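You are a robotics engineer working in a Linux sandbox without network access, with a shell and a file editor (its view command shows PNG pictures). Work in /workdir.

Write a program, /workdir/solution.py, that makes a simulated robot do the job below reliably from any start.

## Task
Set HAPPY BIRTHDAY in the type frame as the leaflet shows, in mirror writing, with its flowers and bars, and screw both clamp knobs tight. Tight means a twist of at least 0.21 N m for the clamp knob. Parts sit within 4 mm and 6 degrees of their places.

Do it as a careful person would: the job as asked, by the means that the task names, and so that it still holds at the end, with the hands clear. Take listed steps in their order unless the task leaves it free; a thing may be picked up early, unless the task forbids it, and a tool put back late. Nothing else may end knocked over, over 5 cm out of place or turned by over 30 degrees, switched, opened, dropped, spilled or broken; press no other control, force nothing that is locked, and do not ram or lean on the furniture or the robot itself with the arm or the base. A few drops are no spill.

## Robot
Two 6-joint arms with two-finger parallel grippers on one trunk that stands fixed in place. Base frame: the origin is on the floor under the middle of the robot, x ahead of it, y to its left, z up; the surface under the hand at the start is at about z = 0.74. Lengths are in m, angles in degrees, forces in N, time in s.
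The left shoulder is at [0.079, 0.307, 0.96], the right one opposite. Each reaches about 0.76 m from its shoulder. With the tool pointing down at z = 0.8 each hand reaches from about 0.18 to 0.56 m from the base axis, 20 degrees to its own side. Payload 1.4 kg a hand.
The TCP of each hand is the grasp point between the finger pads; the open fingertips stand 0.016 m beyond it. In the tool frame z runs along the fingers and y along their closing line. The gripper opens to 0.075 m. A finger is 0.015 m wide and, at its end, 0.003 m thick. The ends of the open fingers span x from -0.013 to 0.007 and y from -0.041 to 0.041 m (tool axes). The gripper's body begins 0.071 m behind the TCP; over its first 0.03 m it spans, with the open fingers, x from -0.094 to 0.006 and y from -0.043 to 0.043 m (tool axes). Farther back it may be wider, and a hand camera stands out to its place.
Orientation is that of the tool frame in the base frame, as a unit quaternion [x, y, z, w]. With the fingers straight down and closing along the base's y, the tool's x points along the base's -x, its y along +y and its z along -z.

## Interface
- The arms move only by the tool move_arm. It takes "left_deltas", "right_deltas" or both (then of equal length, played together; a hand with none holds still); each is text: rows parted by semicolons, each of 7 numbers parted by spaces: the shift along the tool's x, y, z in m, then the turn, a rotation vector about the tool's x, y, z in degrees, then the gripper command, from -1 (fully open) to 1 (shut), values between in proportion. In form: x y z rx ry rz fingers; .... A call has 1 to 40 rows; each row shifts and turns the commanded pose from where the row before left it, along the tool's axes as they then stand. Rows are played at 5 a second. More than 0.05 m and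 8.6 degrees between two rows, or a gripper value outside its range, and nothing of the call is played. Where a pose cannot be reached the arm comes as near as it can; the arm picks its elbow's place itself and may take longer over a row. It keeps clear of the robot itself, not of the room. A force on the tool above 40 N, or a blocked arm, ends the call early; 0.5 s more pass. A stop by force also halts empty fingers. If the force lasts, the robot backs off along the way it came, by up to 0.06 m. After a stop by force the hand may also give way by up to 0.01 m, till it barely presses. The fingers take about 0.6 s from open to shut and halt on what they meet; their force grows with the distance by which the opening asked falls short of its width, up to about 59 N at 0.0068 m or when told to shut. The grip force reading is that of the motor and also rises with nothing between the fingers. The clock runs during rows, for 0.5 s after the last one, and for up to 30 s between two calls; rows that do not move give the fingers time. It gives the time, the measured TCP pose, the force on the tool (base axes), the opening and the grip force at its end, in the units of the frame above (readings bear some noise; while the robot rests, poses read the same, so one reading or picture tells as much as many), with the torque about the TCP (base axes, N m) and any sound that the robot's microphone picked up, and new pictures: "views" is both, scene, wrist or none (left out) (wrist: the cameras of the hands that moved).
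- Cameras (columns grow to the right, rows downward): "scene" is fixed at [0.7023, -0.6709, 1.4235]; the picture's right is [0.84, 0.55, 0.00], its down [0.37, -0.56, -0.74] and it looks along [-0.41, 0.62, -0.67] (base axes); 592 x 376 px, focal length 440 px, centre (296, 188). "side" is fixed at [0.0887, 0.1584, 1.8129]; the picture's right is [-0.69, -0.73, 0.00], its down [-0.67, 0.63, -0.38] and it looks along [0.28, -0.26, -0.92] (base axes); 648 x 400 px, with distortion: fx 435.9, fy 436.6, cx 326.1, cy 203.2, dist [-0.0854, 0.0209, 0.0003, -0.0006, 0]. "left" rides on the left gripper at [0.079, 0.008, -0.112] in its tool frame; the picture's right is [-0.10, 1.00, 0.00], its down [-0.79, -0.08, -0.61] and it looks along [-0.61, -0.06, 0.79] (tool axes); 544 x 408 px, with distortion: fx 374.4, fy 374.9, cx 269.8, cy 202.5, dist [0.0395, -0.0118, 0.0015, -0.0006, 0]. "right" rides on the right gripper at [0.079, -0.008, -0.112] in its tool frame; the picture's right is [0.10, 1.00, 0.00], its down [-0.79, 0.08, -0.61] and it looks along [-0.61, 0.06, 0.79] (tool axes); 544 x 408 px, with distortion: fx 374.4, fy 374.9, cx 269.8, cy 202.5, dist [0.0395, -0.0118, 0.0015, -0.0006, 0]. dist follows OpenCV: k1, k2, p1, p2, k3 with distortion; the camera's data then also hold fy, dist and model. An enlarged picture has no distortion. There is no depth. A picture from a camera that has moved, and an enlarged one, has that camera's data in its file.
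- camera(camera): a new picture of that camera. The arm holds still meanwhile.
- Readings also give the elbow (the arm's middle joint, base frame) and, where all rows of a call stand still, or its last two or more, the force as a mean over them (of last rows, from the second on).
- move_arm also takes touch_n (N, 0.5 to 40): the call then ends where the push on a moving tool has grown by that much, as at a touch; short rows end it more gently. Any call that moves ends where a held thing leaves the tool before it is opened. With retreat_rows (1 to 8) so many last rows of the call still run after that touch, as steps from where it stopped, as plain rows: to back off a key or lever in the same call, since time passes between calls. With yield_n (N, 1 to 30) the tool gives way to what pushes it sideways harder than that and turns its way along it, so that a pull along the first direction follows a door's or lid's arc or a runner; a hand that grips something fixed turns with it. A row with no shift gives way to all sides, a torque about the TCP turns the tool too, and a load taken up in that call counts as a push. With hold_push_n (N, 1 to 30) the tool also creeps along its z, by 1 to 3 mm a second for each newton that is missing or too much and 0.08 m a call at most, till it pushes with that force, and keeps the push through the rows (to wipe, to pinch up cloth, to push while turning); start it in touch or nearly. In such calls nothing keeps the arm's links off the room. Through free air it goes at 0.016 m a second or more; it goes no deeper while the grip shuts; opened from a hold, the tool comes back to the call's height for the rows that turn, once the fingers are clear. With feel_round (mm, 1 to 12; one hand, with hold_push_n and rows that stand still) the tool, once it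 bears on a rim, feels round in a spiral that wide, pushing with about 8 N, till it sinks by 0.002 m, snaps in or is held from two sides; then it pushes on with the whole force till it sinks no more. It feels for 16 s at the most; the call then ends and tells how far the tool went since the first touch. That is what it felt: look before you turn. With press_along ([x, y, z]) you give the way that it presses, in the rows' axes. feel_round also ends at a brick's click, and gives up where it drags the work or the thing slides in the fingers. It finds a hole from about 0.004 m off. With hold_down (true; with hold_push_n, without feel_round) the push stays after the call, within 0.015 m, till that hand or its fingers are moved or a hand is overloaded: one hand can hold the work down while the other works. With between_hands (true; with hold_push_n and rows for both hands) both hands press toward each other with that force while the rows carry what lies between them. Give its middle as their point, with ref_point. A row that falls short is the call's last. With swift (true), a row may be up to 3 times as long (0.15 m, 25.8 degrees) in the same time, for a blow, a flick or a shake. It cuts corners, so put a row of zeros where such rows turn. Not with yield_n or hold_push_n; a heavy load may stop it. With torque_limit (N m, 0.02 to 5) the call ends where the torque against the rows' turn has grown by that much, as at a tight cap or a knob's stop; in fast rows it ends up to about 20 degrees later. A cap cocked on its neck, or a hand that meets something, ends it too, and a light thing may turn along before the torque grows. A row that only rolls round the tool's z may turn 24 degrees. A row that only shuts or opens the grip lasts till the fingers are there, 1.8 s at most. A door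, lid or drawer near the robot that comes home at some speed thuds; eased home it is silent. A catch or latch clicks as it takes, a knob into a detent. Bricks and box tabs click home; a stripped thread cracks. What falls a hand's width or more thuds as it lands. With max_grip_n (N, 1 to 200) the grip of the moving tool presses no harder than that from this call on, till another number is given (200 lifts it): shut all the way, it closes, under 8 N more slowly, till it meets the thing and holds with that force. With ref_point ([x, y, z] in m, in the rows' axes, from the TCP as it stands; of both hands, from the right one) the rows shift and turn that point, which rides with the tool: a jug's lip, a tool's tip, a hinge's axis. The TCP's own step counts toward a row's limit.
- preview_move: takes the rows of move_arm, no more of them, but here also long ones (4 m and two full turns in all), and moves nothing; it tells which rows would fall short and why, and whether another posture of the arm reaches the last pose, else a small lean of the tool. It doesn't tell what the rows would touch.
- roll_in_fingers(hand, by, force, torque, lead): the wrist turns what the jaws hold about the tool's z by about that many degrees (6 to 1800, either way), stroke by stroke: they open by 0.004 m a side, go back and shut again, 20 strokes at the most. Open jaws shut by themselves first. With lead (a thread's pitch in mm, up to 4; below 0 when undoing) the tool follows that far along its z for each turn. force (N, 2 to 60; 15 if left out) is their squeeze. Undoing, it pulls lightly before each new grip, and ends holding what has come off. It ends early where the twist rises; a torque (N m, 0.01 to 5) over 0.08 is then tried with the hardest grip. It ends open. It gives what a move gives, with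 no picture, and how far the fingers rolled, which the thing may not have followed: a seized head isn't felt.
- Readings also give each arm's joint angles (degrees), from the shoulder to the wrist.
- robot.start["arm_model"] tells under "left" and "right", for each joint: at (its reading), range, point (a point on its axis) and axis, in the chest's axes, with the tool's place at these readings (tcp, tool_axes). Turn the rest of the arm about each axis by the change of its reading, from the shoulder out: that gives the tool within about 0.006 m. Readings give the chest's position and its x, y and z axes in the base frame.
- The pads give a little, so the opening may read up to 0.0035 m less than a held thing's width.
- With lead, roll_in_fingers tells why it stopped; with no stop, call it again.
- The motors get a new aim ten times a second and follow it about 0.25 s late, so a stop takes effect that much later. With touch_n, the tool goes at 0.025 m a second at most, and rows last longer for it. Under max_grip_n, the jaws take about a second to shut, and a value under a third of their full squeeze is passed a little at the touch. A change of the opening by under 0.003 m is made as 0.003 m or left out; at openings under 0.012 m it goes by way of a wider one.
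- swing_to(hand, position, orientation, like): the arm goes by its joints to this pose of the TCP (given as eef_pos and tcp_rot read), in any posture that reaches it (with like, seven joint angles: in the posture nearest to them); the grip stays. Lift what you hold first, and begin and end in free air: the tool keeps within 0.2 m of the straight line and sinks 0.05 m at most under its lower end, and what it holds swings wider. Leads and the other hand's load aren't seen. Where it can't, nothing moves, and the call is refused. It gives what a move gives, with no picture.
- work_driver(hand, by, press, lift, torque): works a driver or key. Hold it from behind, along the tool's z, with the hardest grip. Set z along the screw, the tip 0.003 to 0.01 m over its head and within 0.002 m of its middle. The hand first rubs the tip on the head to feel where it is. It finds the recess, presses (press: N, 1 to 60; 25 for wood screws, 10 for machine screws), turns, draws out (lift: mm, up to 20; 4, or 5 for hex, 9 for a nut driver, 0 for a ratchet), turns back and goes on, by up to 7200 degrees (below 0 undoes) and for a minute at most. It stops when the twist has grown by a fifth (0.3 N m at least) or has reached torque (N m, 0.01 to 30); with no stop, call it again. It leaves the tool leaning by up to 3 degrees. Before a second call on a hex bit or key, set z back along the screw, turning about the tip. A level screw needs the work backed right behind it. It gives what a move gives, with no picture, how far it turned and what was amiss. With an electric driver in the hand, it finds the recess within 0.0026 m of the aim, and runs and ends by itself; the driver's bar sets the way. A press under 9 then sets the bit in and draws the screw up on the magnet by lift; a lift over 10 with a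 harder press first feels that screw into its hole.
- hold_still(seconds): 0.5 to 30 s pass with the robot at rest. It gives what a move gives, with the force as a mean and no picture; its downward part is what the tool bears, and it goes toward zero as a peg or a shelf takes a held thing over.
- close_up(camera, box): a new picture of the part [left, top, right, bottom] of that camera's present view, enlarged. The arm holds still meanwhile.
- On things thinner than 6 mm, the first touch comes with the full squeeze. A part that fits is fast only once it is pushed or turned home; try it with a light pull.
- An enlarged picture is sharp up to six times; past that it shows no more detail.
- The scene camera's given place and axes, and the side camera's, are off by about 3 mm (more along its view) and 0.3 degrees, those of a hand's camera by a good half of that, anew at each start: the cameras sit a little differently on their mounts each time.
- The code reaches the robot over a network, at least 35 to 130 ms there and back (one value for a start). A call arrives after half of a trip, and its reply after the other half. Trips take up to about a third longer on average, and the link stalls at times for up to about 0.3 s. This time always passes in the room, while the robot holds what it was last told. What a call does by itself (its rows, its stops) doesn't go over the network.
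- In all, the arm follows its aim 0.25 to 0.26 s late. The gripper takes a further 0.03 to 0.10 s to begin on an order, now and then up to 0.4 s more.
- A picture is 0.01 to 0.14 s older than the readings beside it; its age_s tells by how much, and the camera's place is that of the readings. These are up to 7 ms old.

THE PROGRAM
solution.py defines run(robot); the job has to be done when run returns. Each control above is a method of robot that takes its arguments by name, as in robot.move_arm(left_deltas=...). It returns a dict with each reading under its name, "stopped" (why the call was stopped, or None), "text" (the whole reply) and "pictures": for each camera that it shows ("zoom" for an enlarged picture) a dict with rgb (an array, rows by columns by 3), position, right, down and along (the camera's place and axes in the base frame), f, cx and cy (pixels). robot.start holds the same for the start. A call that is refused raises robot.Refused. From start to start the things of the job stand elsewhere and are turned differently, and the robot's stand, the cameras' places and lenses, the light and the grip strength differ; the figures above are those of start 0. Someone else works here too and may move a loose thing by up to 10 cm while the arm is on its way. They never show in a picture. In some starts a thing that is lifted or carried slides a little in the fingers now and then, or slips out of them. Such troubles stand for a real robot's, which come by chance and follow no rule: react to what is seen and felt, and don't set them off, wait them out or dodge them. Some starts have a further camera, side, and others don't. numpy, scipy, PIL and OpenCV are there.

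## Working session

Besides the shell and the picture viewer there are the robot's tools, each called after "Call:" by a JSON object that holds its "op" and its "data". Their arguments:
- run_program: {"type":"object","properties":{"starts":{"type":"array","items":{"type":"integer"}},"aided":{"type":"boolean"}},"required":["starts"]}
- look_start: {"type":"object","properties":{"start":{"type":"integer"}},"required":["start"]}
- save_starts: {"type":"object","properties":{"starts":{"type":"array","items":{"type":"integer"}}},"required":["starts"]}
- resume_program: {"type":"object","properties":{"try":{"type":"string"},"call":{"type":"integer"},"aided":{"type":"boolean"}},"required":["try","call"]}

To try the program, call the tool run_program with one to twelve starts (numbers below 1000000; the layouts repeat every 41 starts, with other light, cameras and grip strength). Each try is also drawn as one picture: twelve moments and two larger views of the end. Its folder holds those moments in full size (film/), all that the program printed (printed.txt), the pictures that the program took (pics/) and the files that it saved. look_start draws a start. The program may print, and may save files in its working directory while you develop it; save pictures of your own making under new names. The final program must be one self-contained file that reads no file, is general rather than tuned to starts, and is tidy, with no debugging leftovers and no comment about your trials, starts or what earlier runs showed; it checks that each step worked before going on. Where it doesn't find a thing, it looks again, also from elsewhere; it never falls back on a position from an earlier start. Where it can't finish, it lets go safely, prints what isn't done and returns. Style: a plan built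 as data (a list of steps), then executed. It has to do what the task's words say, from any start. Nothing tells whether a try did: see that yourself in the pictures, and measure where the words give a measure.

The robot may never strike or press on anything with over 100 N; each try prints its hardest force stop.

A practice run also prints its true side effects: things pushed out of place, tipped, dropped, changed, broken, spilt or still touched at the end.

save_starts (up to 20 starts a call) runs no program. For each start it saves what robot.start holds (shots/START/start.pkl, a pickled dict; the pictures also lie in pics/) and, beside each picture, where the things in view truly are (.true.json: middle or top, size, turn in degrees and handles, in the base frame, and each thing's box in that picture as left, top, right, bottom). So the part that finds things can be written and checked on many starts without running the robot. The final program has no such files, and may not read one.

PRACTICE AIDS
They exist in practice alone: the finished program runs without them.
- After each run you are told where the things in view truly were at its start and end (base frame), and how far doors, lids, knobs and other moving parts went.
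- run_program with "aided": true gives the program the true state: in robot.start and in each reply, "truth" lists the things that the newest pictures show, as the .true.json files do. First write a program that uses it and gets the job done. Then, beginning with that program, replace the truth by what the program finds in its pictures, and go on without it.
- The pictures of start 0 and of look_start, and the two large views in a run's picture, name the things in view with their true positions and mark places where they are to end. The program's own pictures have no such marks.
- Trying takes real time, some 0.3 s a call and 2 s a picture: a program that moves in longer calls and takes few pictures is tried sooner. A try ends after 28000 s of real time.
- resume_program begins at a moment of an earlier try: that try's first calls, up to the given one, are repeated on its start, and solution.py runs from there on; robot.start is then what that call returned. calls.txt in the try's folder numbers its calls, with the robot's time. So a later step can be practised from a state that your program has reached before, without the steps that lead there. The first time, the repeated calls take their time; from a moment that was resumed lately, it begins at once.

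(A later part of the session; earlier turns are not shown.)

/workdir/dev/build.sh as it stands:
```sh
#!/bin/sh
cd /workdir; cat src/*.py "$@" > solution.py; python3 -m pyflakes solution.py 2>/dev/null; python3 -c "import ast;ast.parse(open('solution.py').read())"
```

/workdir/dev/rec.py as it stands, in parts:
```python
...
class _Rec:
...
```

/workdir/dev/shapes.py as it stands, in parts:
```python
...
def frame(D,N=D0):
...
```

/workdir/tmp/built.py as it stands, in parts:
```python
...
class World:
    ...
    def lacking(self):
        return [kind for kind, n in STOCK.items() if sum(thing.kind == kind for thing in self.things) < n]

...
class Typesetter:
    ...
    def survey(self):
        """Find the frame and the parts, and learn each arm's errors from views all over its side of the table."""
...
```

```bash
cd /workdir; cat src/d_world.py
```

```text
# ---------------------------------------------------------------- what is where

MOUNT, ZERO, FLEX, LASH, LENS, LOCAL = range(6)
ARM_DOUBT = np.array([spread(3, 1), np.array([1.5, 1.5, 2, 2.5, 2.5, 3]) * DEG, np.array([0, .06, .06, .3, .3, .3]) * DEG,
                      np.full(6, 0.05 * DEG), spread(1.7, 0.2), np.full(6, 0.08 * DEG)])
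PLAY = np.array([0.17, 0.05, 0.04, 0.09, 0.1, 0.07]) * DEG
LYING_FLAT = np.r_[20 * MM, 20 * MM, 0.15 * MM, 0.15 * DEG, 0.15 * DEG, 30 * DEG]
STOCK = {'bar': 2, 'clamp': 1, 'knob': 2, **{kind: '**HAPPYBIRTHDAYSEN'.count(kind) for kind in WIDTH}}
LEAST_SHARE = {'frame': 0.4, 'clamp': 0.45, 'bar': 0.55, 'knob': 0.5}
GATE = 35


@dataclass(eq=False)
class Thing:
    kind: str
    T: np.ndarray
    detail: float = 0.0
    missed: int = 0
    placed: bool = False

    @property
    def shape(self):
        return SHAPES[self.kind]

    @property
    def middle(self):
        return apply(self.T, self.shape.middle)

    @property
    def solids(self):
        return self.shape.solids.at(self.T)


def likenesses(kind, T, near):
    """Of the poses in which a thing at T looks the same, the one most like near."""
    if kind == 'knob':
        return T @ turn(heading(inv(T) @ near) * Z)
    return T @ turn(np.pi * Z) if kind in TWO_WAYS and T[:3, 0] @ near[:3, 0] < 0 else T


class World:
    """A Kalman filter over the poses of the things and the errors of the arms and cameras."""

    def __init__(self, fixed_cameras):
        self.cov, self.slots, self.errors = np.zeros((0, 0)), {}, {}
        self.things, self.frame, self.easel, self.grey, self.joints = [], None, Solids([]), {}, {}
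        for camera in fixed_cameras:
            self.errors[camera] = np.zeros(6)
            self.renew(camera, spread(4, 0.3))
        for hand in SIDE:
            self.errors[hand] = np.zeros((6, 6))
            self.errors[hand][LASH] = PLAY
            self.renew(hand, ARM_DOUBT.ravel())

    def renew(self, key, doubt):
        """Forget how sure the filter was about key."""
        if key not in self.slots:
            self.slots[key] = len(self.cov) + np.arange(len(doubt))
            self.cov = np.pad(self.cov, (0, len(doubt)))
        i = self.slots[key]
        self.cov[i], self.cov[:, i] = 0, 0
        self.cov[i, i] = doubt ** 2

    def add(self, thing, doubt=LYING_FLAT):
        if thing not in self.things:
            self.things.append(thing)
        self.renew(thing, doubt)
        return thing

    def remove(self, thing):
        self.things.remove(thing)
        gone = self.slots.pop(thing)
        self.cov = np.delete(np.delete(self.cov, gone, 0), gone, 1)
        self.slots = {key: i - 6 * (i[0] > gone[0]) for key, i in self.slots.items()}

    def loosen(self, thing, mm, degrees):
        i = self.slots[thing][[0, 1, 5]]
        self.cov[i, i] += np.array([mm * MM, mm * MM, degrees * DEG]) ** 2

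    def loose(self, kind):
        return [thing for thing in self.things if thing.kind == kind and not thing.placed]

    def lacking(self):
        return [kind for kind, n in STOCK.items() if sum(thing.kind == kind for thing in self.things) < n]

    def solids(self, without=(), near=None, within=0.0):
        return Solids.join([self.easel] + [thing.solids for thing in self.things if thing not in without and (
            near is None or np.linalg.norm(thing.T[:2, 3] - near[:2]) < within + thing.shape.radius)])

    def floor(self, p):
        inside = self.frame is not None and (abs(apply(inv(self.frame.T), p)[:2]) < INSIDE).all()
        return TABLE + BED * inside

    # The arms as they truly stand.

    def note_joints(self, hand, q, lash):
        if hand in self.joints:
            moved = abs(q - self.joints[hand][0])
            keep = np.exp(-moved.max() / (15 * DEG)) * np.where(moved > 0.15 * DEG, 0.85, 0.99)
            i = self.slots[hand].reshape(6, 6)[LOCAL]
            self.errors[hand][LOCAL] *= keep
            self.cov[i] *= keep[:, None]
            self.cov[:, i] *= keep
            self.cov[i, i] += ARM_DOUBT[LOCAL] ** 2 * (1 - keep ** 2)
        self.joints[hand] = q, lash

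    def mount(self, hand):
        return nudge(shift(shoulder(hand)), self.errors[hand][MOUNT]) @ shift(-shoulder(hand))

    def bends(self, hand, q, lash):
        e = self.errors[hand]
        return e[ZERO] + e[FLEX] * weight_torques(hand, q) - e[LASH] * lash + e[LOCAL]

    def angles(self, hand):
        q, lash = self.joints[hand]
        return q + self.bends(hand, q, lash)

    def tool(self, hand):
        return self.mount(hand) @ fk(hand, self.angles(hand))

    def angles_for(self, hand, T):
        return ik(hand, inv(self.mount(hand)) @ T)

    def strain(self, hand, T):
        q = self.angles_for(hand, T)
        return np.where(q[..., 2] > BEND + 12 * DEG, strain(q - self.errors[hand][ZERO]), np.inf)

    def lens(self, hand):
        return nudge(HAND_CAMERA[hand], self.errors[hand][LENS])

    def aim(self, view):
        """Give the view its camera's pose; return how that pose depends on the filter's state."""
        name = view.camera
        if name not in SIDE:
            view.T = nudge(view.nominal, self.errors[name])
            return np.eye(6)
        tool, (q, lash) = self.tool(name), self.joints[name]
        view.T = tool @ self.lens(name)
        J = carry(view.eye - tool[:3, 3]) @ jacobian(name, self.angles(name))
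        return np.hstack([carry(view.eye - shoulder(name)), J, J * weight_torques(name, q), -J * lash,
                          np.kron(np.eye(2), tool[:3, :3]), J])

    # Learning from pictures.

    def relation(self, view, thing):
        """State indices, their effect on the pose in which the view sees the thing, and that pose's covariance."""
        J = self.aim(view)
        J = np.hstack([np.eye(6), -carry(thing.T[:3, 3] - view.eye) @ J])
        i = np.r_[self.slots[thing], self.slots[view.camera]]
        return i, J, J @ self.cov[np.ix_(i, i)] @ J.T

    def absorb(self, view, thing, fit):
        """Take a fit in, unless it disagrees with what is known."""
        i, J, S = self.relation(view, thing)
        sight, rough = thing.middle - view.eye, {'knob': 3, 'clamp': 2}.get(thing.kind, 1)
        noise = np.diag(spread(0.15 * rough, 0.15 * rough * MM / thing.shape.radius / DEG) ** 2)
        noise[:3, :3] += np.outer(sight, sight) * (0.15 * rough * MM / thing.shape.radius) ** 2
        r = offset(thing.T, likenesses(thing.kind, fit.T, thing.T))
        r = r + np.linalg.solve(fit.info + np.diag(spread(100, 60) ** -2), fit.pull)
        gain = np.linalg.solve(np.eye(6) + fit.info @ (S + noise), fit.info)
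        if r @ gain @ r > GATE:
            return False
        cross = self.cov[:, i] @ J.T
        step = cross @ gain @ r
        self.cov -= cross @ ((gain + gain.T) / 2) @ cross.T
        for key, slot in self.slots.items():
            if isinstance(key, Thing):
                key.T = nudge(key.T, step[slot])
            else:
                self.errors[key] += step[slot].reshape(self.errors[key].shape)
        self.aim(view)
        thing.missed = 0
        return True

    def prepare(self, view):
        """Place the view's camera and balance its colours on the bare table."""
        self.aim(view)
        pixels = grid(*[np.linspace(4, n - 5, 40) for n in view.size])
        points = view.on_plane(pixels, TABLE)
        bare = ((points[:, :2] > (0.28, -0.5)) & (points[:, :2] < (0.7, 0.5))).all(1) & (view.sample(view.free, pixels) > 0)
        bare[bare] = ~self.solids().hide(points[bare], view.eye, 5 * MM)
        if bare.sum() > 60 or view.camera not in self.grey:
            self.grey[view.camera] = np.median(view.sample(view.rgb, pixels[bare] if bare.any() else pixels), 0) + 1.0
        view.balance(self.grey[view.camera])

    def around(self, T, kind, without):
        return self.solids(without, T[:3, 3], SHAPES[kind].radius + 0.06)

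    def track(self, view, thing):
        S = self.relation(view, thing)[2]
        play = 2.5 * np.sqrt(S.diagonal()[:3].max() + S[5, 5] * thing.shape.radius ** 2)
        if play > 0.025 or view.detail(thing.middle) < 0.3 or not view.shows(apply(thing.T, thing.shape.edges[:, :3])).any():
            return False
        fit = fit_edges(view, thing.shape, thing.T, 2 * S + np.diag(spread(0.4, 0.3 * MM / thing.shape.radius / DEG) ** 2), play,
                        self.around(thing.T, thing.kind, [thing]))
        return self.convincing(thing.kind, fit) and self.absorb(view, thing, fit)

    @staticmethod
    def convincing(kind, fit):
        return fit is not None and fit.share > LEAST_SHARE.get(kind, 0.55) and fit.count >= 15

    def take_guess(self, view, options, seen, only_known):
        """Fit the best of these (score, kind, pose) guesses at one spot, and match it with a known thing or add it."""
        spot = options[0][2][:3, 3]
        detail = float(view.detail(spot))
        rivals = [t for t in self.things if t is not self.frame and np.linalg.norm(t.T[:2, 3] - spot[:2]) < 0.018]
        surer = [t.kind for t in rivals if t.detail > detail]
        if any(t in seen for t in rivals):
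            return
        fits = []
        for score, kind, T in sorted(options, key=lambda o: -o[0] - 0.2 * (o[1] in surer))[:3]:
            if score > max(0.45, options[0][0] - 0.1 - 0.2 * (kind in surer)):
                probe = self.add(Thing(kind, T), np.r_[1.5 * MM, 1.5 * MM, LYING_FLAT[2:5], 4 * DEG])
                S = self.relation(view, probe)[2]
                self.remove(probe)
                if self.floor(spot) > TABLE:
                    T = shift(view.on_plane(view.pixels(apply(T, WOOD * Z)[None]), TABLE + BED + WOOD)[0] - apply(T, WOOD * Z)) @ T
                fit = fit_edges(view, SHAPES[kind], T, S + np.diag(spread(0.5, 0.5) ** 2), 4 * MM, self.around(T, kind, rivals))
                if self.convincing(kind, fit):
                    fits.append((score + fit.share + 0.2 * (kind in surer), kind, fit))
        if not fits:
            return
        _, kind, fit = max(fits, key=lambda entry: entry[0])
        spot = fit.T[:3, 3]
        known = [t for t in self.things if t.kind == kind and t not in seen and np.linalg.norm(t.T[:3, 3] - spot) < 0.05]
        thing = next((t for t in sorted(known, key=lambda t: np.linalg.norm(t.T[:3, 3] - spot)) if self.absorb(view, t, fit)), None)
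        if thing is None:
            if only_known or any(t.placed for t in rivals) or (surer and detail < 1):
                return
            thing = self.add(Thing(kind, flat(*spot[:2], heading(fit.T), self.floor(spot))))
            if not self.absorb(view, thing, fit):
                return self.remove(thing)
            for rival in rivals:
                self.remove(rival)
        thing.detail = max(thing.detail, detail)
        seen.add(thing)

    def find_bars(self, view, kind, seen):
        size, known = BAR if kind == 'bar' else CLAMP, Solids.join(t.solids for t in self.things if t in seen or t.placed)

        def wanted(points):
            return ~self.easel.hide(points, view.eye, 0.01) & (self.frame.solids.gap(points - 0.01 * Z) > 0.002)

        for T in find_rectangles(view, size[2], [size[:2]], np.arange(0, 180, 3) * DEG, kind == 'bar', wanted):
            top = apply(T, grid(np.linspace(-0.07, 0.07, 15), [-0.004, 0.004], [size[2]]))
            shown = top[view.shows(top) & ~self.easel.hide(top, view.eye, 0.01)]
            if len(shown) < 20 or known.gap(top - 0.004 * Z).min() < 0:
                continue
            _, red, yellow = tints(view.sample(view.colour, view.pixels(shown)))
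            if np.mean(red > 0.2 if kind == 'bar' else (red < 0.2) & (yellow < 0.25)) > 0.8:
                self.take_guess(view, [(0.7, kind, T)], seen, False)
                known = Solids.join(t.solids for t in self.things if t in seen or t.placed)

    def observe(self, view):
        """Learn from a prepared view; return the things that it showed."""
        seen = set()

        def wanted(point):
            placed = Solids.join(thing.solids for thing in self.things if thing.placed and thing is not self.frame)
            return not self.easel.hide(point[None], view.eye, 0.015)[0] and placed.gap(point[None] - 0.01 * Z)[0] > 0.002

        unsure = np.sqrt(self.relation(view, self.frame)[2].diagonal()[:3].max()) > 4 * MM
        for only_known in (True, False)[not unsure:]:
            if not (unsure and only_known) and self.track(view, self.frame):
                seen.add(self.frame)
            for options in find_small_things(view, wanted):
                self.take_guess(view, options, seen, only_known)
        seen.update([thing for thing in self.things if thing not in seen and self.track(view, thing)])
        for thing in [t for t in self.things if t not in seen and not t.placed]:
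            top = apply(thing.T, thing.shape.corners[thing.shape.corners[:, 2] > 0.01] * [1.1, 1.1, 1])
            clear = view.shows(top) & ~self.around(thing.T, thing.kind, [thing]).hide(top, view.eye, 0)
            if view.camera in SIDE and clear.mean() > 0.7 and view.detail(thing.middle) > 0.8:
                thing.missed += 1
        for kind in ('bar', 'clamp'):
            if kind in self.lacking() or any(thing.missed for thing in self.loose(kind)):
                self.find_bars(view, kind, seen)
        for thing in [t for t in self.things if t.missed > 1]:
            self.remove(thing)
        return seen

    def find_frame(self, view):
        """Seek the frame and the leaflet behind it; return whether the frame was found."""
        outlines, fits = [2 * INSIDE, 2 * (INSIDE + RAIL)], []
        for T in find_rectangles(view, RAIL_TOP, outlines, np.arange(-15, 16, 2.5) * DEG, False, lambda p: abs(p[:, 1]) < 0.4)[:3]:
            fit = fit_edges(view, SHAPES['frame'], T, np.diag(spread(4, 1) ** 2), 4 * MM, Solids([]))
            if fit is not None and fit.share > 0.5 and fit.count > 80:
                fits.append(fit)
        if fits:
            fit = max(fits, key=lambda f: f.count)
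            self.frame = self.add(Thing('frame', flat(*fit.T[:2, 3], heading(fit.T)), placed=True))
            self.absorb(view, self.frame, fit)
        return bool(fits)
```

```bash
cd /workdir; cat src/e_arm.py src/g_job.py dev/rec.py dev/x1.py dev/load.py
```

```text
# ---------------------------------------------------------------- moving an arm

FULL_OPENING = 0.075
CRUISE = TABLE + 0.046
# A moving joint stays behind its aim by  way * (a + b |load|) + c load + d;  a, b, c, d in degrees:
FRICTION = np.array([[.25, 0, 0, 0], [.4, .1, -.03, 0], [.45, .05, 0, 0], [.55, .1, 0, 0], [.55, .1, 0, 0], [.55, .1, 0, 0]]) * DEG
FRICTION_DOUBT = np.array([[.1, 0, 0, .03], [.2, .04, .06, .1], [.2, .05, .06, .1]] + [[.2, .1, .15, .08]] * 3) * DEG
SCATTER = np.array([0.12, 0.25, 0.28, 0.14, 0.14, 0.14]) * DEG
JOINT_SETS = np.array(list(itertools.product((False, True), repeat=6)))


class Trouble(Exception):
    """A step did not go as it should."""


class Dropped(Trouble):
    """The held thing is no longer between the fingers."""


def outline_points(corners, step):
    """Points on the edges of a convex body."""
    faces = np.unique(ConvexHull(corners).equations.round(7), axis=0)
    on = (abs(corners @ faces[:, :3].T + faces[:, 3]) < 1e-6).astype(int)
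    return np.vstack([np.linspace(corners[a], corners[b], int(np.linalg.norm(corners[a] - corners[b]) / step) + 2)
                      for a, b in np.argwhere(np.triu(on @ on.T, 1) >= 2)])


FINGER_POINTS = np.unique(np.vstack([outline_points(FINGER[:8], 5 * MM), outline_points(FINGER[4:], 15 * MM)]).round(5), axis=0)
PALM = prism(rectangle(0.1, 0.11, (-0.044, 0)), -0.1, -0.068)
HAND_POINTS = np.vstack([outline_points(PALM, 0.025), prism(rectangle(0.036, 0.05, (0.082, 0)), -0.135, -0.097),
                         prism(circle(0.04, (-0.044, 0), 8), -0.2, -0.14)])


def hand_points(*openings):
    return np.vstack([HAND_POINTS] + [(FINGER_POINTS + Y * w / 2) * [1, s, 1] for w in openings for s in (-1, 1)])


def eased(n):
    """n rising shares of a way, slow at both ends."""
    pace = np.minimum(1, np.minimum(np.arange(n) + 1, n - np.arange(n) - 0.4) / 2.5)
    return np.cumsum(pace) / pace.sum()


class Arm:
    """One arm. Poses given to it are true poses; it makes up for the joints' errors, play and friction."""

    def __init__(self, robot, world, hand):
        self.robot, self.world, self.hand = robot, world, hand
        self.friction = FRICTION.copy()
        self.friction_cov = np.array([np.diag(d ** 2) for d in FRICTION_DOUBT])
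        self.opening, self.held, self.grasp = FULL_OPENING, None, None
        self.q, self.lash = None, np.zeros(6)
        self.read(robot.start)
        self.command = fk(hand, self.q)

    @property
    def tool(self):
        return self.world.tool(self.hand)

    def read(self, reply):
        q = np.array(reply[self.hand + '_joint angles'])[[0, 1, 3, 4, 5, 6]] * DEG
        J = jacobian(self.hand, q)[:3]
        miss = reply[self.hand + '_eef_pos'] - fk(self.hand, q)[:3, 3]
        q = q + J.T @ np.linalg.solve(J @ J.T + 0.02 * np.eye(3), miss)
        if self.q is not None:
            self.lash = np.clip(self.lash + (q - self.q) / PLAY, -1, 1)
        self.q, self.width, self.reply = q, reply[self.hand + '_grip_width'], reply
        self.world.note_joints(self.hand, q, self.lash)

    def drag_terms(self, q, way):
        load = weight_torques(self.hand, q)
        return np.c_[way, way * abs(load), load, np.ones(6)]

    def learn_friction(self, way):
        behind = ik(self.hand, self.command) - self.q
        for j, terms in enumerate(self.drag_terms(self.q, way)):
            self.friction_cov[j, 3, 3] += (0.15 * SCATTER[j]) ** 2
            miss, gain = behind[j] - terms @ self.friction[j], self.friction_cov[j] @ terms
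            if way[j]:
                doubt = terms @ gain + SCATTER[j] ** 2 + miss ** 2 / 4
                self.friction[j] += gain * miss / doubt
                self.friction_cov[j] -= np.outer(gain, gain) / doubt

    def send(self, poses, rest=0, **options):
        """Play commanded poses as rows, then rest rows."""
        rows, fingers, before = [], 1 - 2 * self.opening / FULL_OPENING, self.command
        for T in poses:
            step = inv(before) @ T
            spin = rotvec(step[:3, :3])
            n = int(max(np.linalg.norm(step[:3, 3]) / 0.048, np.linalg.norm(spin) / (8.4 * DEG))) + 1
            rows += [[*(step[:3, 3] @ rot(spin * k / n) / n), *(spin / n / DEG), fingers] for k in range(n)]
            before = T
        rows += [[0, 0, 0, 0, 0, 0, fingers]] * rest
        for k in range(0, len(rows), 40):
            text = ';'.join(' '.join(f'{v:.7f}' for v in row) for row in rows[k:k + 40])
            self.read(self.robot.move_arm(**{self.hand + '_deltas': text}, **options))
            if self.reply['stopped']:
                return self.after_stop()
        self.command = before

    def after_stop(self):
        reason = self.reply['stopped']
        self.command = fk(self.hand, self.q)
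        self.command_known = False
        raise (Dropped if self.held and self.width < self.held_width - 4 * MM else Trouble)(f'the {self.hand} arm stopped: {reason}')

    def swing(self, q):
        """Go by the joints to these readings; afterwards the commanded pose is known exactly."""
        T = fk(self.hand, q)
        self.robot.swing_to(hand=self.hand, position=T[:3, 3].tolist(), orientation=Rotation.from_matrix(T[:3, :3]).as_quat().tolist(),
                            like=(np.insert(q, 2, 0) / DEG).tolist())
        self.command, self.command_known = T, True
        self.send([], rest=2)

    def follow(self, path, rest=2, touching=False):
        """Lead the true joint angles through path, aiming ahead of each joint by its friction."""
        before, q, way, ways, aims = self.world.angles(self.hand), self.q, np.zeros(6), [], []
        start, roam = self.q, abs(np.array(path) - before).max(0)
        for angles in path:
            way = np.where((abs(angles - before) > 0.004 * DEG) & (roam > 0.06 * DEG), np.sign(angles - before), way)
            lash = np.where(way == 0, self.lash, way)
            q = angles - self.world.bends(self.hand, q + angles - before, lash)
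            if not aims:
                aims.append(start + (self.drag_terms(start, 0.8 * way) * self.friction).sum(1))
            aims.append(q + (self.drag_terms(q, way) * self.friction).sum(1))
            ways.append(way)
            before = angles
        lowest = np.maximum(LOW + DEG, [-9, -9, BEND + 8 * DEG, -9, -9, -9])
        self.send([fk(self.hand, np.clip(aim, lowest, HIGH - DEG)) for aim in aims], rest)
        last = np.vstack([start, *path])[-4:]
        sure = (way * (self.q - start) > 0.3 * DEG) & (np.array(ways[-3:]) == way).all(0)
        self.lash = np.where(abs(last[-1] - last[0]) > 0.5 * DEG, way, self.lash) if len(path) > 3 else self.lash
        self.world.joints[self.hand] = self.q, self.lash
        if not touching:
            self.learn_friction(way * sure)

    def glide(self, *goals, pace=10 * MM, **options):
        """Move the tool along straight lines through these poses."""
        T, path = self.tool, []
        for goal in goals:
            d = offset(T, goal)
            n = int(max(np.linalg.norm(d[:3]) / pace, np.linalg.norm(d[3:]) / (0.35 * DEG * pace / MM))) + 2
            path += [self.world.angles_for(self.hand, nudge(T, d * share)) for share in eased(n)]
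            T = goal
        self.follow(path, **options)

    def settle(self, goal, tolerance, point=np.zeros(3), tries=4, **options):
        """Trim the pose until the tool's point is within tolerance (a nudge) of where goal has it.

        Each joint that is moved brings its own scatter, so only the most useful ones are.
        """
        for attempt in range(tries + 1):
            T, angles = self.tool, self.world.angles(self.hand)
            miss = offset(T @ shift(point), goal @ shift(point)) / tolerance
            J = carry(T[:3, :3] @ point) @ jacobian(self.hand, angles) / tolerance[:, None]
            choices = []
            for used in JOINT_SETS:
                A = J * used
                step = np.linalg.solve(A.T @ A + np.eye(6) / (8 * DEG) ** 2, A.T @ miss)
                choices.append((((miss - A @ step) ** 2).sum() + 0.5 * ((A * SCATTER) ** 2).sum(), step))
            step = min(choices, key=lambda choice: choice[0])[1]
            if abs(miss).max() < 1 or attempt == tries or not step.any():
                return abs(miss).max()
            self.follow([angles + step * share for share in ((0.6, 1) if abs(step).max() > DEG else (1,))], rest=1, **options)

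    def bulk(self):
        """Points on the hand and on what it holds, in the tool's frame."""
        points = hand_points(self.opening, self.width)
        return np.vstack([points, apply(self.grasp, self.held.shape.corners)]) if self.held else points

    def route(self, q0, q1):
        """Joint angles from q0 to q1 that pass just over the things on the table; None if something is in the way."""
        mount, points = self.world.mount(self.hand), self.bulk()
        room = Solids.join([self.world.easel, ROBOT_STAND])
        poses = [mount @ fk(self.hand, q) for q in np.linspace(q0, q1, 9)]
        length = max(max(np.linalg.norm(d[:3]) / 0.045, np.linalg.norm(d[3:]) / (8 * DEG)) for d in map(offset, poses, poses[1:]))
        low, high = [apply(T, points)[:, 2].min() for T in (poses[0], poses[-1])]
        margin = min(0.012, *[room.gap(apply(T, points)).min() - 0.004 for T in (poses[0], poses[-1])])
        path = []
        for share in eased(int(8 * length) + 4):
            q = q0 + (q1 - q0) * share
            T = mount @ fk(self.hand, q)
            lift = low + (high - low) * share - apply(T, points)[:, 2].min()
            lifted = shift(lift * Z) @ T
            if lift > 0 or np.isfinite(self.world.strain(self.hand, lifted)):
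                q = self.world.angles_for(self.hand, lifted)
            if room.gap(apply(mount @ fk(self.hand, q), points)).min() < margin:
                return None
            path.append(q)
        return path

    def rise(self):
        """Lift the hand straight up till it is above everything on the table."""
        lack = CRUISE - apply(self.tool, self.bulk())[:, 2].min()
        if lack > 6 * MM:
            self.glide(shift(lack * Z) @ self.tool, rest=1)
        if not self.command_known:
            self.swing(self.q)

    def travel(self, goal):
        """Go through free air to a pose above the things."""
        self.rise()
        q0, q1 = self.world.angles(self.hand), self.world.angles_for(self.hand, goal)
        path = self.route(q0, q1)
        for radius, height in ((0.36, 0.86), (0.32, 1.0)):
            if path is None:
                azimuth = -SIDE[self.hand] * np.clip((q0[0] + q1[0]) / 2, -40 * DEG, 50 * DEG)
                via = ik(self.hand, downward(shoulder(self.hand) * [1, 1, 0] + rot(azimuth * Z) @ [radius, 0, height], azimuth))
                via[5] = (q0[5] + q1[5]) / 2
                legs = [self.route(q0, via), self.route(via, q1)]
                path = None if None in legs else legs[0] + legs[1]
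        if path is None:
            raise Trouble(f'no free way for the {self.hand} arm')
        self.follow(path)

    def home(self):
        s = SIDE[self.hand]
        return downward([0.21, 0.45 * s, 0.98], 45 * DEG * s)

    def park(self):
        if np.linalg.norm(offset(self.tool, self.home())[:3]) > 0.04:
            self.travel(self.home())

    def fingers(self, opening):
        self.opening = float(np.clip(opening, 0, FULL_OPENING))
        self.send([], rest=1)


# ---------------------------------------------------------------- the job

class Typesetter:
    def __init__(self, robot):
        self.robot = robot
        self.cameras = [name for name in robot.start['pictures'] if name not in SIDE]
        self.world = World(self.cameras)
        self.arms = {hand: Arm(robot, self.world, hand) for hand in SIDE}

    # Looking.

    def overview(self, camera):
        """Enlarged parts of a fixed camera's picture, joined into one view of the table."""
        whole = View(self.robot.start['pictures'][camera], camera)
        points = grid(np.arange(0.16, 0.82, 0.02), np.arange(-0.5, 0.6, 0.02), [TABLE])
        pixels = whole.pixels(points[whole.shows(points)])
        zoom = np.clip(1.5 / MM * np.linalg.norm(whole.eye - points.mean(0)) / whole.f, 2, 4)
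        size, tile = np.array(whole.size), np.array(whole.size) / zoom
        low, high = pixels.min(0), pixels.max(0)
        rgb = np.zeros((*np.rint(size * zoom).astype(int)[::-1], 3), np.uint8)
        free = np.zeros(rgb.shape[:2], np.uint8)
        counts = np.ceil((high - low) / (0.92 * tile)).astype(int)
        for corner in grid(*map(np.linspace, low, high - tile, counts)):
            corner = np.clip(corner, 0, size - tile)
            if ((pixels > corner) & (pixels < corner + tile)).all(1).sum() < 25:
                continue
            reply = self.robot.close_up(camera=camera, box=[int(v) for v in (*corner, *(corner + tile))])
            part = View(reply['pictures']['zoom'], camera)
            k = whole.f * zoom / part.f
            warp = np.c_[k * np.eye(2), (whole.centre + 0.5) * zoom - 0.5 - k * part.centre]
            mask = cv2.erode(cv2.warpAffine(part.free, warp, free.shape[::-1], flags=cv2.INTER_NEAREST), np.ones((5, 5))) > 0
            rgb[mask], free[mask] = cv2.warpAffine(part.rgb, warp, free.shape[::-1], flags=cv2.INTER_CUBIC)[mask], 1
        cx, cy = (whole.centre + 0.5) * zoom
        return View({**self.robot.start['pictures'][camera], 'rgb': rgb, 'free': free, 'dist': None,
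                     'f': whole.f * zoom, 'cx': cx, 'cy': cy}, camera)

    def look(self, arm):
        """Take a picture with the arm's camera and learn from it; return the things that it showed."""
        view = View(self.robot.camera(camera=arm.hand)['pictures'][arm.hand], arm.hand)
        self.world.aim(view)
        tool = arm.tool
        margin = np.array([[x, y, z] for x in (-.0015, .0015) for y in (-.0015, .002) for z in (-.0015, .0015)])
        for s in (-1, 1):
            view.cover(apply(tool, ((FINGER[:, None] + margin).reshape(-1, 3) + Y * arm.width / 2) * [1, s, 1]))
        view.cover(apply(tool, prism(rectangle(0.096, 0.14, (-0.042, 0)), -0.09, -0.056)))
        self.world.prepare(view)
        if self.world.frame is None and not self.world.find_frame(view):
            return set()
        return self.world.observe(view)

    def viewpoint(self, arm, spot, distance, roll):
        """A pose from which the arm's camera looks down on a spot, with the wrist's roll near the one given."""
        room, options = Solids.join([self.world.easel, ROBOT_STAND]), []
        for yaw, lean, nearer in grid(np.arange(-180, 180, 15) * DEG, np.arange(-30, 31, 10) * DEG, [1, 0.85, 1.2]):
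            T = downward(np.zeros(3), yaw, lean)
            sight = T[:3, :3] @ [-0.45, 0, 0.893]
            T[:3, 3] = spot - sight * distance * nearer - T[:3, :3] @ HAND_CAMERA[arm.hand][:3, 3]
            options.append((T, (np.arccos(-sight[2]) / (20 * DEG)) ** 2 + abs(nearer - 1) * 3))
        poses, costs = map(np.array, zip(*options))
        costs += self.world.strain(arm.hand, poses) + ((self.world.angles_for(arm.hand, poses)[:, 5] - roll) / (35 * DEG)) ** 2
        for k in np.argsort(costs)[:np.isfinite(costs).sum()]:
            points = apply(poses[k], arm.bulk())
            if points[:, 2].min() > CRUISE + 0.015 and room.gap(points).min() > 0.03 and (points[:, 1] * SIDE[arm.hand]).min() > -0.25:
                return poses[k]
        return None

    def take_turn(self, hand):
        """The arm of this hand, with the other one out of its way."""
        for other in self.arms.values():
            if other.hand != hand:
                other.park()
        return self.arms[hand]

    def look_at(self, hand, spot, distance, roll=0.0):
        goal = self.viewpoint(self.arms[hand], spot, distance, roll)
        if goal is None:
            return set()
        arm = self.take_turn(hand)
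        arm.travel(goal)
        return self.look(arm)

    def look_from_afar(self):
        for camera in self.cameras:
            view = self.overview(camera)
            self.world.prepare(view)
            if self.world.frame is not None or self.world.find_frame(view):
                if not self.world.easel.bodies:
                    self.find_easel()
                self.world.observe(view)

    def find_easel(self):
        found = []
        for camera in self.cameras:
            view = View(self.robot.camera(camera=camera)['pictures'][camera], camera)
            self.world.prepare(view)
            found.append(find_leaflet(view, self.world.frame.T))
        self.world.easel = EASEL.at(max(found, key=lambda entry: entry[0])[1])

    def survey(self):
        """Find the frame and the parts, and learn each arm's errors from views all over its side of the table."""
        for arm in self.arms.values():
            arm.swing(ik(arm.hand, arm.home()))
        self.look_from_afar()
        for hand, s in SIDE.items():
            for x, y, distance, roll in ((-0.1, 0.42, 0.33, 20), (0.12, 0.4, 0.33, 90), (0.12, 0.2, 0.3, -90), (-0.12, 0.2, 0.3, 80),
                                         (-0.14, 0, 0.28, -10), (0.13, 0, 0.3, 60), (0, 0, 0.24, -50)):
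                spot = self.world.frame.T[:3, 3] + [x, y * s, 0]
                self.look_at(hand, spot, distance, roll * DEG)



import pickle as _pickle, time as _time
class _Rec:
    def __init__(s,robot):
        s._r=robot;s.start=robot.start;s.Refused=robot.Refused;s._f=open('log.pkl','wb');_pickle.dump(robot.start,s._f)
    def __getattr__(s,name):
        fn=getattr(s._r,name)
        def call(**kw):
            r=fn(**kw);_pickle.dump((name,kw,r),s._f);s._f.flush();return r
        return call

def run(robot):
    np.set_printoptions(precision=2,suppress=True,linewidth=200)
    out=open('out.txt','w');t0=_time.time()
    job=Typesetter(_Rec(robot));job.survey()
    w=job.world
    print(w.lacking(),len(w.things),w.frame.T[:2,3],'%.0f s'%(_time.time()-t0))
    rng=np.random.default_rng(0)
    for h,s in SIDE.items():
        arm=job.take_turn(h);F=w.frame.T[:3,3]
        for k in range(4):
            for _ in range(999):
                T=turn(-20*DEG*Y,F)@downward(F+[0,0,.06],-90*DEG*s,rng.uniform(0,25)*DEG);T[:3,3]=F+[rng.uniform(-.01,.04),rng.uniform(-.06,.06),.05]
                if w.strain(h,T)<3: break
            arm.travel(shift(.03*Z)@T)
            def show(tag,G):
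                a=offset(G,arm.tool);job.look(arm);b=offset(G,arm.tool)
                print(h,tag,(a/spread(1,1)).round(1),'seen',((b-a)/spread(1,1)).round(1),(arm.q/DEG).round(0)[2],file=out,flush=True)
            show('hover',shift(.03*Z)@T)
            arm.glide(T);show('down ',T)
            n=arm.reply['clock'];arm.settle(T,np.r_[1*MM,1*MM,1.5*MM,[1*DEG]*3],.016*Z);show('set %.1f'%(arm.reply['clock']-n),T)
            T=shift(.005*Y)@T;arm.glide(T);show('side ',T)
            T=shift(.02*Z)@T;arm.glide(T);show('up   ',T)
        print((arm.friction/DEG).T,file=out)
import sys,glob,os,pickle,time
sys.path.insert(0,'/workdir/dev');sys.path.insert(0,'/workdir/tmp')
from mont import mont
_src=''.join(open(f).read() for f in sorted(glob.glob('/workdir/src/*.py')))
open('/workdir/tmp/built.py','w').write(_src)
from built import *
import built
np.set_printoptions(precision=3,suppress=True,linewidth=200)
def overlay(view,items,k=2,others=None):
    im=cv2.resize(view.rgb,None,fx=k,fy=k,interpolation=cv2.INTER_CUBIC)
    for shape,T,col in items:
        e=seen_edges(view,shape,T,others or Solids([]))
        if len(e[0]):
            for p in view.pixels(apply(T,e[0])): cv2.circle(im,tuple(int(x) for x in ((p+.5)*k-.5)*16),12,col,-1,cv2.LINE_AA,4)
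    return im
def crop(im,u,r,n=300):
    k=n/2/r;return cv2.warpAffine(im,np.array([[k,0,n/2-k*u[0]],[0,k,n/2-k*u[1]]]),(n,n),flags=cv2.INTER_AREA)
```

Call:
{"op": "run_program", "data": {"starts": [0]}}

```text
start 0: the program ran to its end; ended at 194 s after 143 calls; force stops 0; side effects: none; picture: runs/009_start0/film.png
truly, at the start (base frame, m): flower type block middle [0.366, -0.27, 0.752], turned 138.0 degrees; letter h type block middle [0.481, -0.194, 0.752], turned 160.0 degrees; letter a type block middle [0.508, 0.114, 0.752], turned -83.0 degrees; letter p type block middle [0.243, -0.402, 0.752], turned -32.0 degrees; letter p type block middle [0.561, -0.317, 0.752], turned -135.0 degrees; letter y type block middle [0.298, 0.448, 0.752], turned 130.0 degrees; flower type block middle [0.3, -0.166, 0.752], turned 49.0 degrees; letter b type block middle [0.348, 0.222, 0.752], turned -44.0 degrees; letter i type block middle [0.492, -0.008, 0.752], turned -1.0 degrees; letter r type block middle [0.232, -0.007, 0.752], turned 32.0 degrees; letter t type block middle [0.173, -0.117, 0.752], turned -76.0 degrees; letter h type block middle [0.372, 0.129, 0.752], turned 95.0 degrees; letter d type block middle [0.291, -0.255, 0.752], turned -22.0 degrees; letter a type block middle [0.42, 0.377, 0.752], turned -107.0 degrees; letter y type block middle [0.525, -0.133, 0.752], turned 178.0 degrees; spacing bar middle [0.222, 0.146, 0.747], turned -128.0 degrees
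truly, at the end (base frame, m): flower type block middle [0.366, -0.27, 0.752], turned 138.0 degrees; letter h type block middle [0.481, -0.194, 0.752], turned 160.0 degrees; letter a type block middle [0.508, 0.114, 0.752], turned -83.0 degrees; letter p type block middle [0.243, -0.402, 0.752], turned -32.0 degrees; letter p type block middle [0.561, -0.317, 0.752], turned -135.0 degrees; letter y type block middle [0.298, 0.448, 0.752], turned 130.0 degrees; flower type block middle [0.3, -0.166, 0.752], turned 49.0 degrees; letter b type block middle [0.348, 0.222, 0.752], turned -44.0 degrees; letter i type block middle [0.492, -0.008, 0.752], turned -1.0 degrees; letter r type block middle [0.232, -0.007, 0.752], turned 32.0 degrees; letter t type block middle [0.173, -0.117, 0.752], turned -76.0 degrees; letter h type block middle [0.372, 0.129, 0.752], turned 95.0 degrees; letter d type block middle [0.291, -0.255, 0.752], turned -22.0 degrees; letter a type block middle [0.42, 0.377, 0.752], turned -107.0 degrees; letter y type block middle [0.525, -0.133, 0.752], turned 178.0 degrees; spacing bar middle [0.222, 0.146, 0.747], turned -128.0 degrees
[] 24 [0.37 0.  ] 72 s
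```

```bash
cd /workdir/runs/009_start0; ls; cat out.txt; ls pics | wc -l
```

```text
calls.txt
film
film.png
log.pkl
out.txt
pics
printed.txt
solution.py
left hover [-1.8  3.7 -0.5  0.5  0.4  0.2] seen [-1.2  1.  -0.8  0.1  0.2  0. ] 96.0
left down  [-0.3  1.4 -2.1  0.4  0.1 -0.2] seen [-0.1  0.3 -0.4  0.   0.1  0.1] 98.0
left set 1.4 [-0.1  0.4 -0.7 -0.   0.1  0.1] seen [-0.2 -0.  -0.3  0.   0.1 -0. ] 98.0
left side  [-0.2  0.7 -0.1  0.2  0.2  0. ] seen [-0.7 -0.4 -0.2  0.   0.  -0.1] 99.0
left up    [ 1.8 -1.3  0.5 -0.2 -0.2 -0. ] seen [-0.6  0.5 -0.1  0.1  0.1  0. ] 98.0
left hover [-0.3 -1.1 -0.  -0.2 -0.1 -0.2] seen [-0.5  0.4 -0.5  0.1  0.1 -0. ] 101.0
left down  [-0.1  0.8 -0.5  0.2  0.1  0.1] seen [-0.5 -0.5  0.1 -0.   0.  -0.1] 102.0
left set 0.0 [-0.6  0.2 -0.4  0.2  0.1  0. ] seen [-0. -0.  0. -0.  0. -0.] 102.0
left side  [-0.7  0.8  0.8  0.1 -0.1  0. ] seen [ 0.2  0.3 -0.1 -0.   0.   0.1] 104.0
left up    [ 0.4 -0.1  1.5  0.1 -0.2 -0. ] seen [ 0.1  0.1  0.1 -0.   0.   0. ] 102.0
left hover [-0.6 -0.3  0.6  0.2  0.  -0.1] seen [-0.2 -0.2 -0.   0.1 -0.  -0.1] 105.0
left down  [-0.6  0.  -0.9  0.   0.3  0. ] seen [ 0.3 -0.1  0.3 -0.  -0.   0. ] 107.0
left set 0.0 [-0.3 -0.1 -0.6 -0.   0.2  0. ] seen [ 0. -0. -0. -0. -0.  0.] 107.0
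left side  [-0.3 -0.1 -0.1  0.2 -0.  -0.3] seen [-0.6 -0.2 -0.3  0.   0.1 -0.1] 108.0
left up    [ 0.9 -0.2  0.2 -0.   0.1 -0. ] seen [ 0.  -0.1  0.   0.  -0.  -0. ] 107.0
left hover [-0.9  1.9  0.2  0.2 -0.   0.1] seen [ 0.4  0.5 -0.   0.  -0.   0. ] 98.0
left down  [-0.1  0.7 -0.2  0.1 -0.   0.2] seen [ 0.1  0.2 -0.2 -0.   0.   0.1] 99.0
left set 0.0 [ 0.   0.8 -0.3  0.1  0.   0.2] seen [-0.  0. -0. -0.  0.  0.] 99.0
left side  [ 0.3 -0.  -0.1  0.1 -0.1 -0.1] seen [-0.2 -0.1 -0.1  0.   0.  -0. ] 100.0
left up    [ 0.6 -0.3  0.8 -0.2 -0.3 -0. ] seen [-0.2 -0.2  0.2 -0.  -0.  -0. ] 100.0
[[ 0.35  0.38  0.46  0.53  0.61  0.58]
 [ 0.    0.11  0.07  0.18  0.13  0.1 ]
 [ 0.   -0.02 -0.04 -0.07 -0.11 -0.  ]
 [-0.07  0.03 -0.05 -0.   -0.05 -0.03]]
right hover [-0.4 -0.9  1.2 -0.3 -0.2  0. ] seen [-0.3  0.5 -0.6 -0.1  0.   0.1] 109.0
right down  [-1.1  0.2 -0.  -0.1  0.2  0.3] seen [ 0.  -0.3 -0.1 -0.   0.  -0. ] 111.0
right set 2.6 [ 0.2  0.6  0.5  0.1 -0.1  0. ] seen [-0.1 -0.1 -0.1  0.   0.1 -0. ] 111.0
right side  [-0.2 -2.4 -2.6 -0.   0.1  0. ] seen [-0.4 -0.2 -0.2 -0.   0.1  0. ] 111.0
right up    [ 0.7  0.2 -1.1  0.2 -0.2  0.1] seen [-0.5  0.  -0.5 -0.   0.1  0.1] 109.0
right hover [-0.2 -0.7  0.4  0.2 -0.  -0. ] seen [ 0.2 -0.4  0.3 -0.1 -0.  -0. ] 90.0
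right down  [-0.2 -1.7  0.5 -0.2  0.1 -0.2] seen [-0.4  0.1 -0.2 -0.   0.   0. ] 91.0
right set 1.4 [-0.4 -0.6  0.1  0.1  0.1 -0.2] seen [-0.4  0.2 -0.2  0.   0.1  0. ] 91.0
right side  [-0.2 -0.8 -0.5  0.2 -0.2 -0. ] seen [ 0.3  0.   0.4  0.  -0.1 -0. ] 90.0
right up    [ 0.5  0.3  0.8  0.  -0.  -0. ] seen [-0.1 -0.5 -0.3 -0.1  0.  -0. ] 88.0
right hover [ 0.1  1.7 -0.7  0.  -0.   0. ] seen [-0.1  0.2 -0.2  0.   0.  -0. ] 111.0
right down  [ 0.9  0.7  0.2  0.  -0.2  0.1] seen [ 0.   0.  -0.1 -0.  -0.  -0. ] 114.0
right set 0.0 [ 0.9  0.7  0.1  0.  -0.2  0.1] seen [-0.  0. -0. -0. -0. -0.] 114.0
right side  [ 0.4 -0.7 -0.1  0.   0.  -0. ] seen [-0.5 -0.2 -0.  -0.1  0.   0. ] 113.0
right up    [ 0.3  0.6 -0.4  0.1 -0.1  0.1] seen [-0.1  0.2 -0.   0.   0.   0. ] 111.0
right hover [ 0.3 -0.1 -0.2  0.3 -0.  -0.1] seen [-0.2  0.   0.1 -0.   0.   0. ] 86.0
right down  [ 0.3 -0.1  0.7  0.1 -0.1 -0. ] seen [ 0.1 -0.2 -0.3 -0.   0.  -0. ] 88.0
right set 0.0 [ 0.4 -0.3  0.4  0.  -0.1 -0.1] seen [-0.  -0.  -0.2 -0.   0.  -0. ] 88.0
right side  [-0.5 -0.3  0.2  0.1  0.  -0.2] seen [ 0.1  0.1  0.3  0.  -0.   0. ] 87.0
right up    [ 0.3  0.8  2.   0.4 -0.3  0.1] seen [ 0.  -0.1 -0.  -0.   0.  -0. ] 86.0
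[[ 0.25  0.38  0.48  0.66  0.67  0.62]
 [ 0.    0.11  0.06  0.19  0.17  0.1 ]
 [ 0.   -0.04 -0.02  0.04 -0.16  0.  ]
 [ 0.03  0.09 -0.26  0.14  0.03 -0.  ]]
178
```

View /workdir/runs/009_start0/film.png

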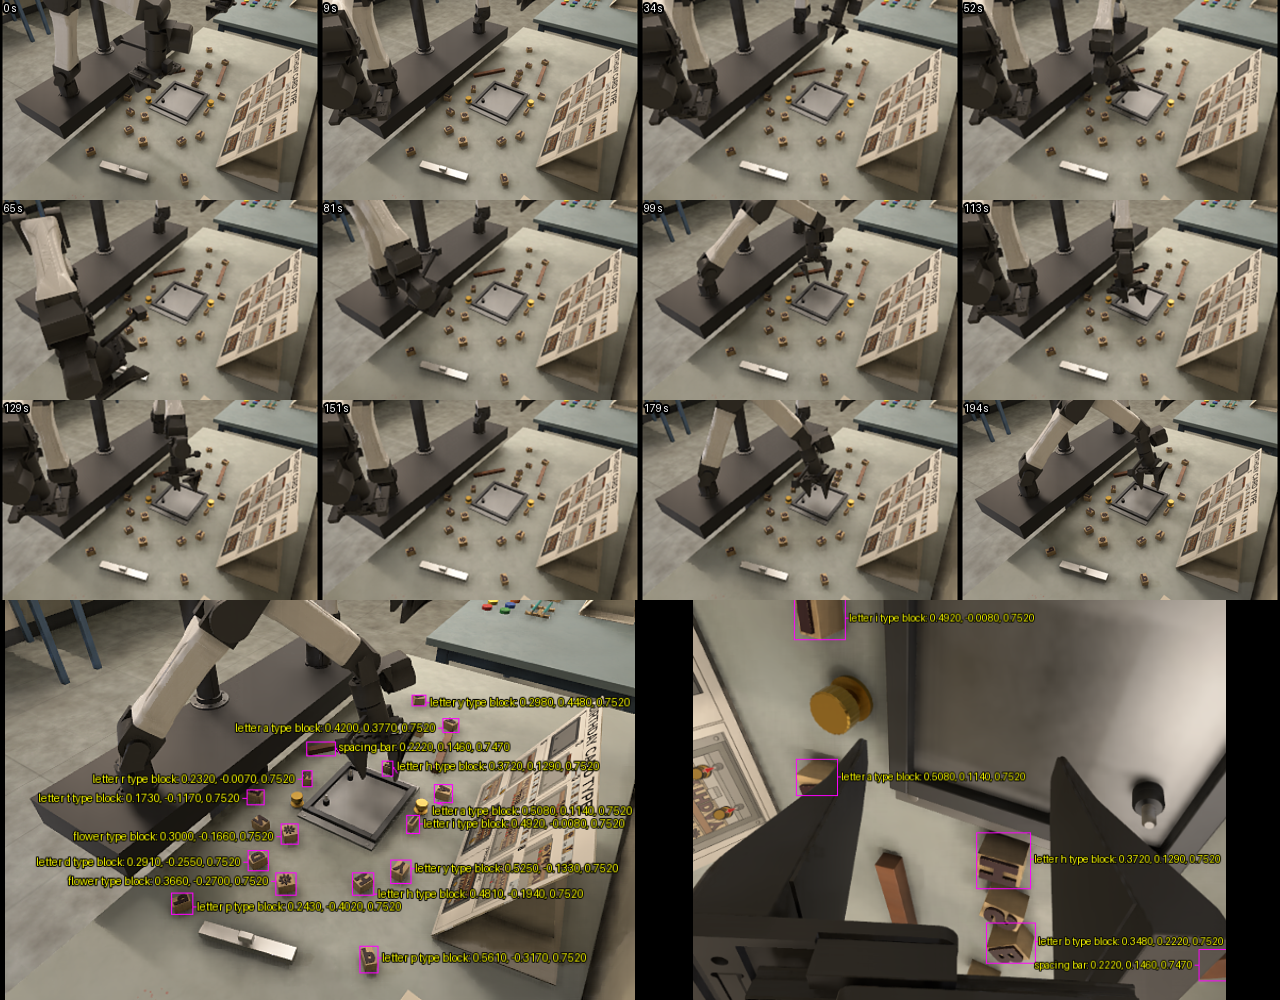

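```bash
cd /workdir; cat tmp/truth.py; cat > dev/x2.py <<'E'

def run(robot):
    t0=_time.time()
    job=Typesetter(_Rec(robot));job.survey()
    w=job.world
    print(w.lacking(),len(w.things),w.frame.T[:2,3],'%.0f s'%(_time.time()-t0))
    _pickle.dump(([(t.kind,t.T,t.detail) for t in w.things],w.errors),open('world.pkl','wb'))
E
sh dev/build.sh dev/rec.py dev/x2.py; ls -la runs/009_start0/log.pkl; df -h /workdir | tail -1; du -sh runs
```

```text
import json, glob, numpy as np
def truth(d):
    T={}
    for f in glob.glob(d+'/pics/000_*.true.json'):
        for t in json.load(open(f))['things']:
            T[(t['name'],tuple(t['centre']))]=t
    return list(T.values())
if __name__=='__main__':
    import collections, cv2
    A=collections.defaultdict(list)
    im=np.full((700,1300,3),255,np.uint8)
    def px(x,y): return (int(650-y*1000), int(700-x*1000))
    for i in range(20):
        T=truth(f'shots/{i}')
        print(i,len(T), end='; ')
        for t in T:
            A[t['name']].append(t)
            x,y,_=t['centre']
            cv2.putText(im,t['name'].split()[1][0].upper() if 'letter' in t['name'] else t['name'][0]+t['name'][-1],px(x,y),0,0.45,(0,0,255) if 'letter' in t['name'] else (255,0,0),1)
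    for v in np.arange(0,0.71,0.1): cv2.line(im,px(v,-.65),px(v,.65),(200,200,200)); 
    for v in np.arange(-.6,0.61,0.1): cv2.line(im,px(0,v),px(.7,v),(200,200,200))
    cv2.imwrite('tmp/dist.png',im)
    print()
    for k,v in A.items():
        c=np.array([t['centre'] for t in v])
        print(k,len(v),set(tuple(t['size']) for t in v),c.min(0),c.max(0),set(tuple(t['foot_top_z']) for t in v), set(kk for t in v for kk in t)-{'name','centre','size','yaw','tilt','foot_top_z','box'})
    for k in A:
        if 'block' not in k and 'spacing' not in k:
            for t in A[k][:25]: print(t)
-rw-r--r-- 1 agent agent 61263719 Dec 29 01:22 runs/009_start0/log.pkl
/dev/vda        252G  2.0G   80G   3% /
259M	runs
```

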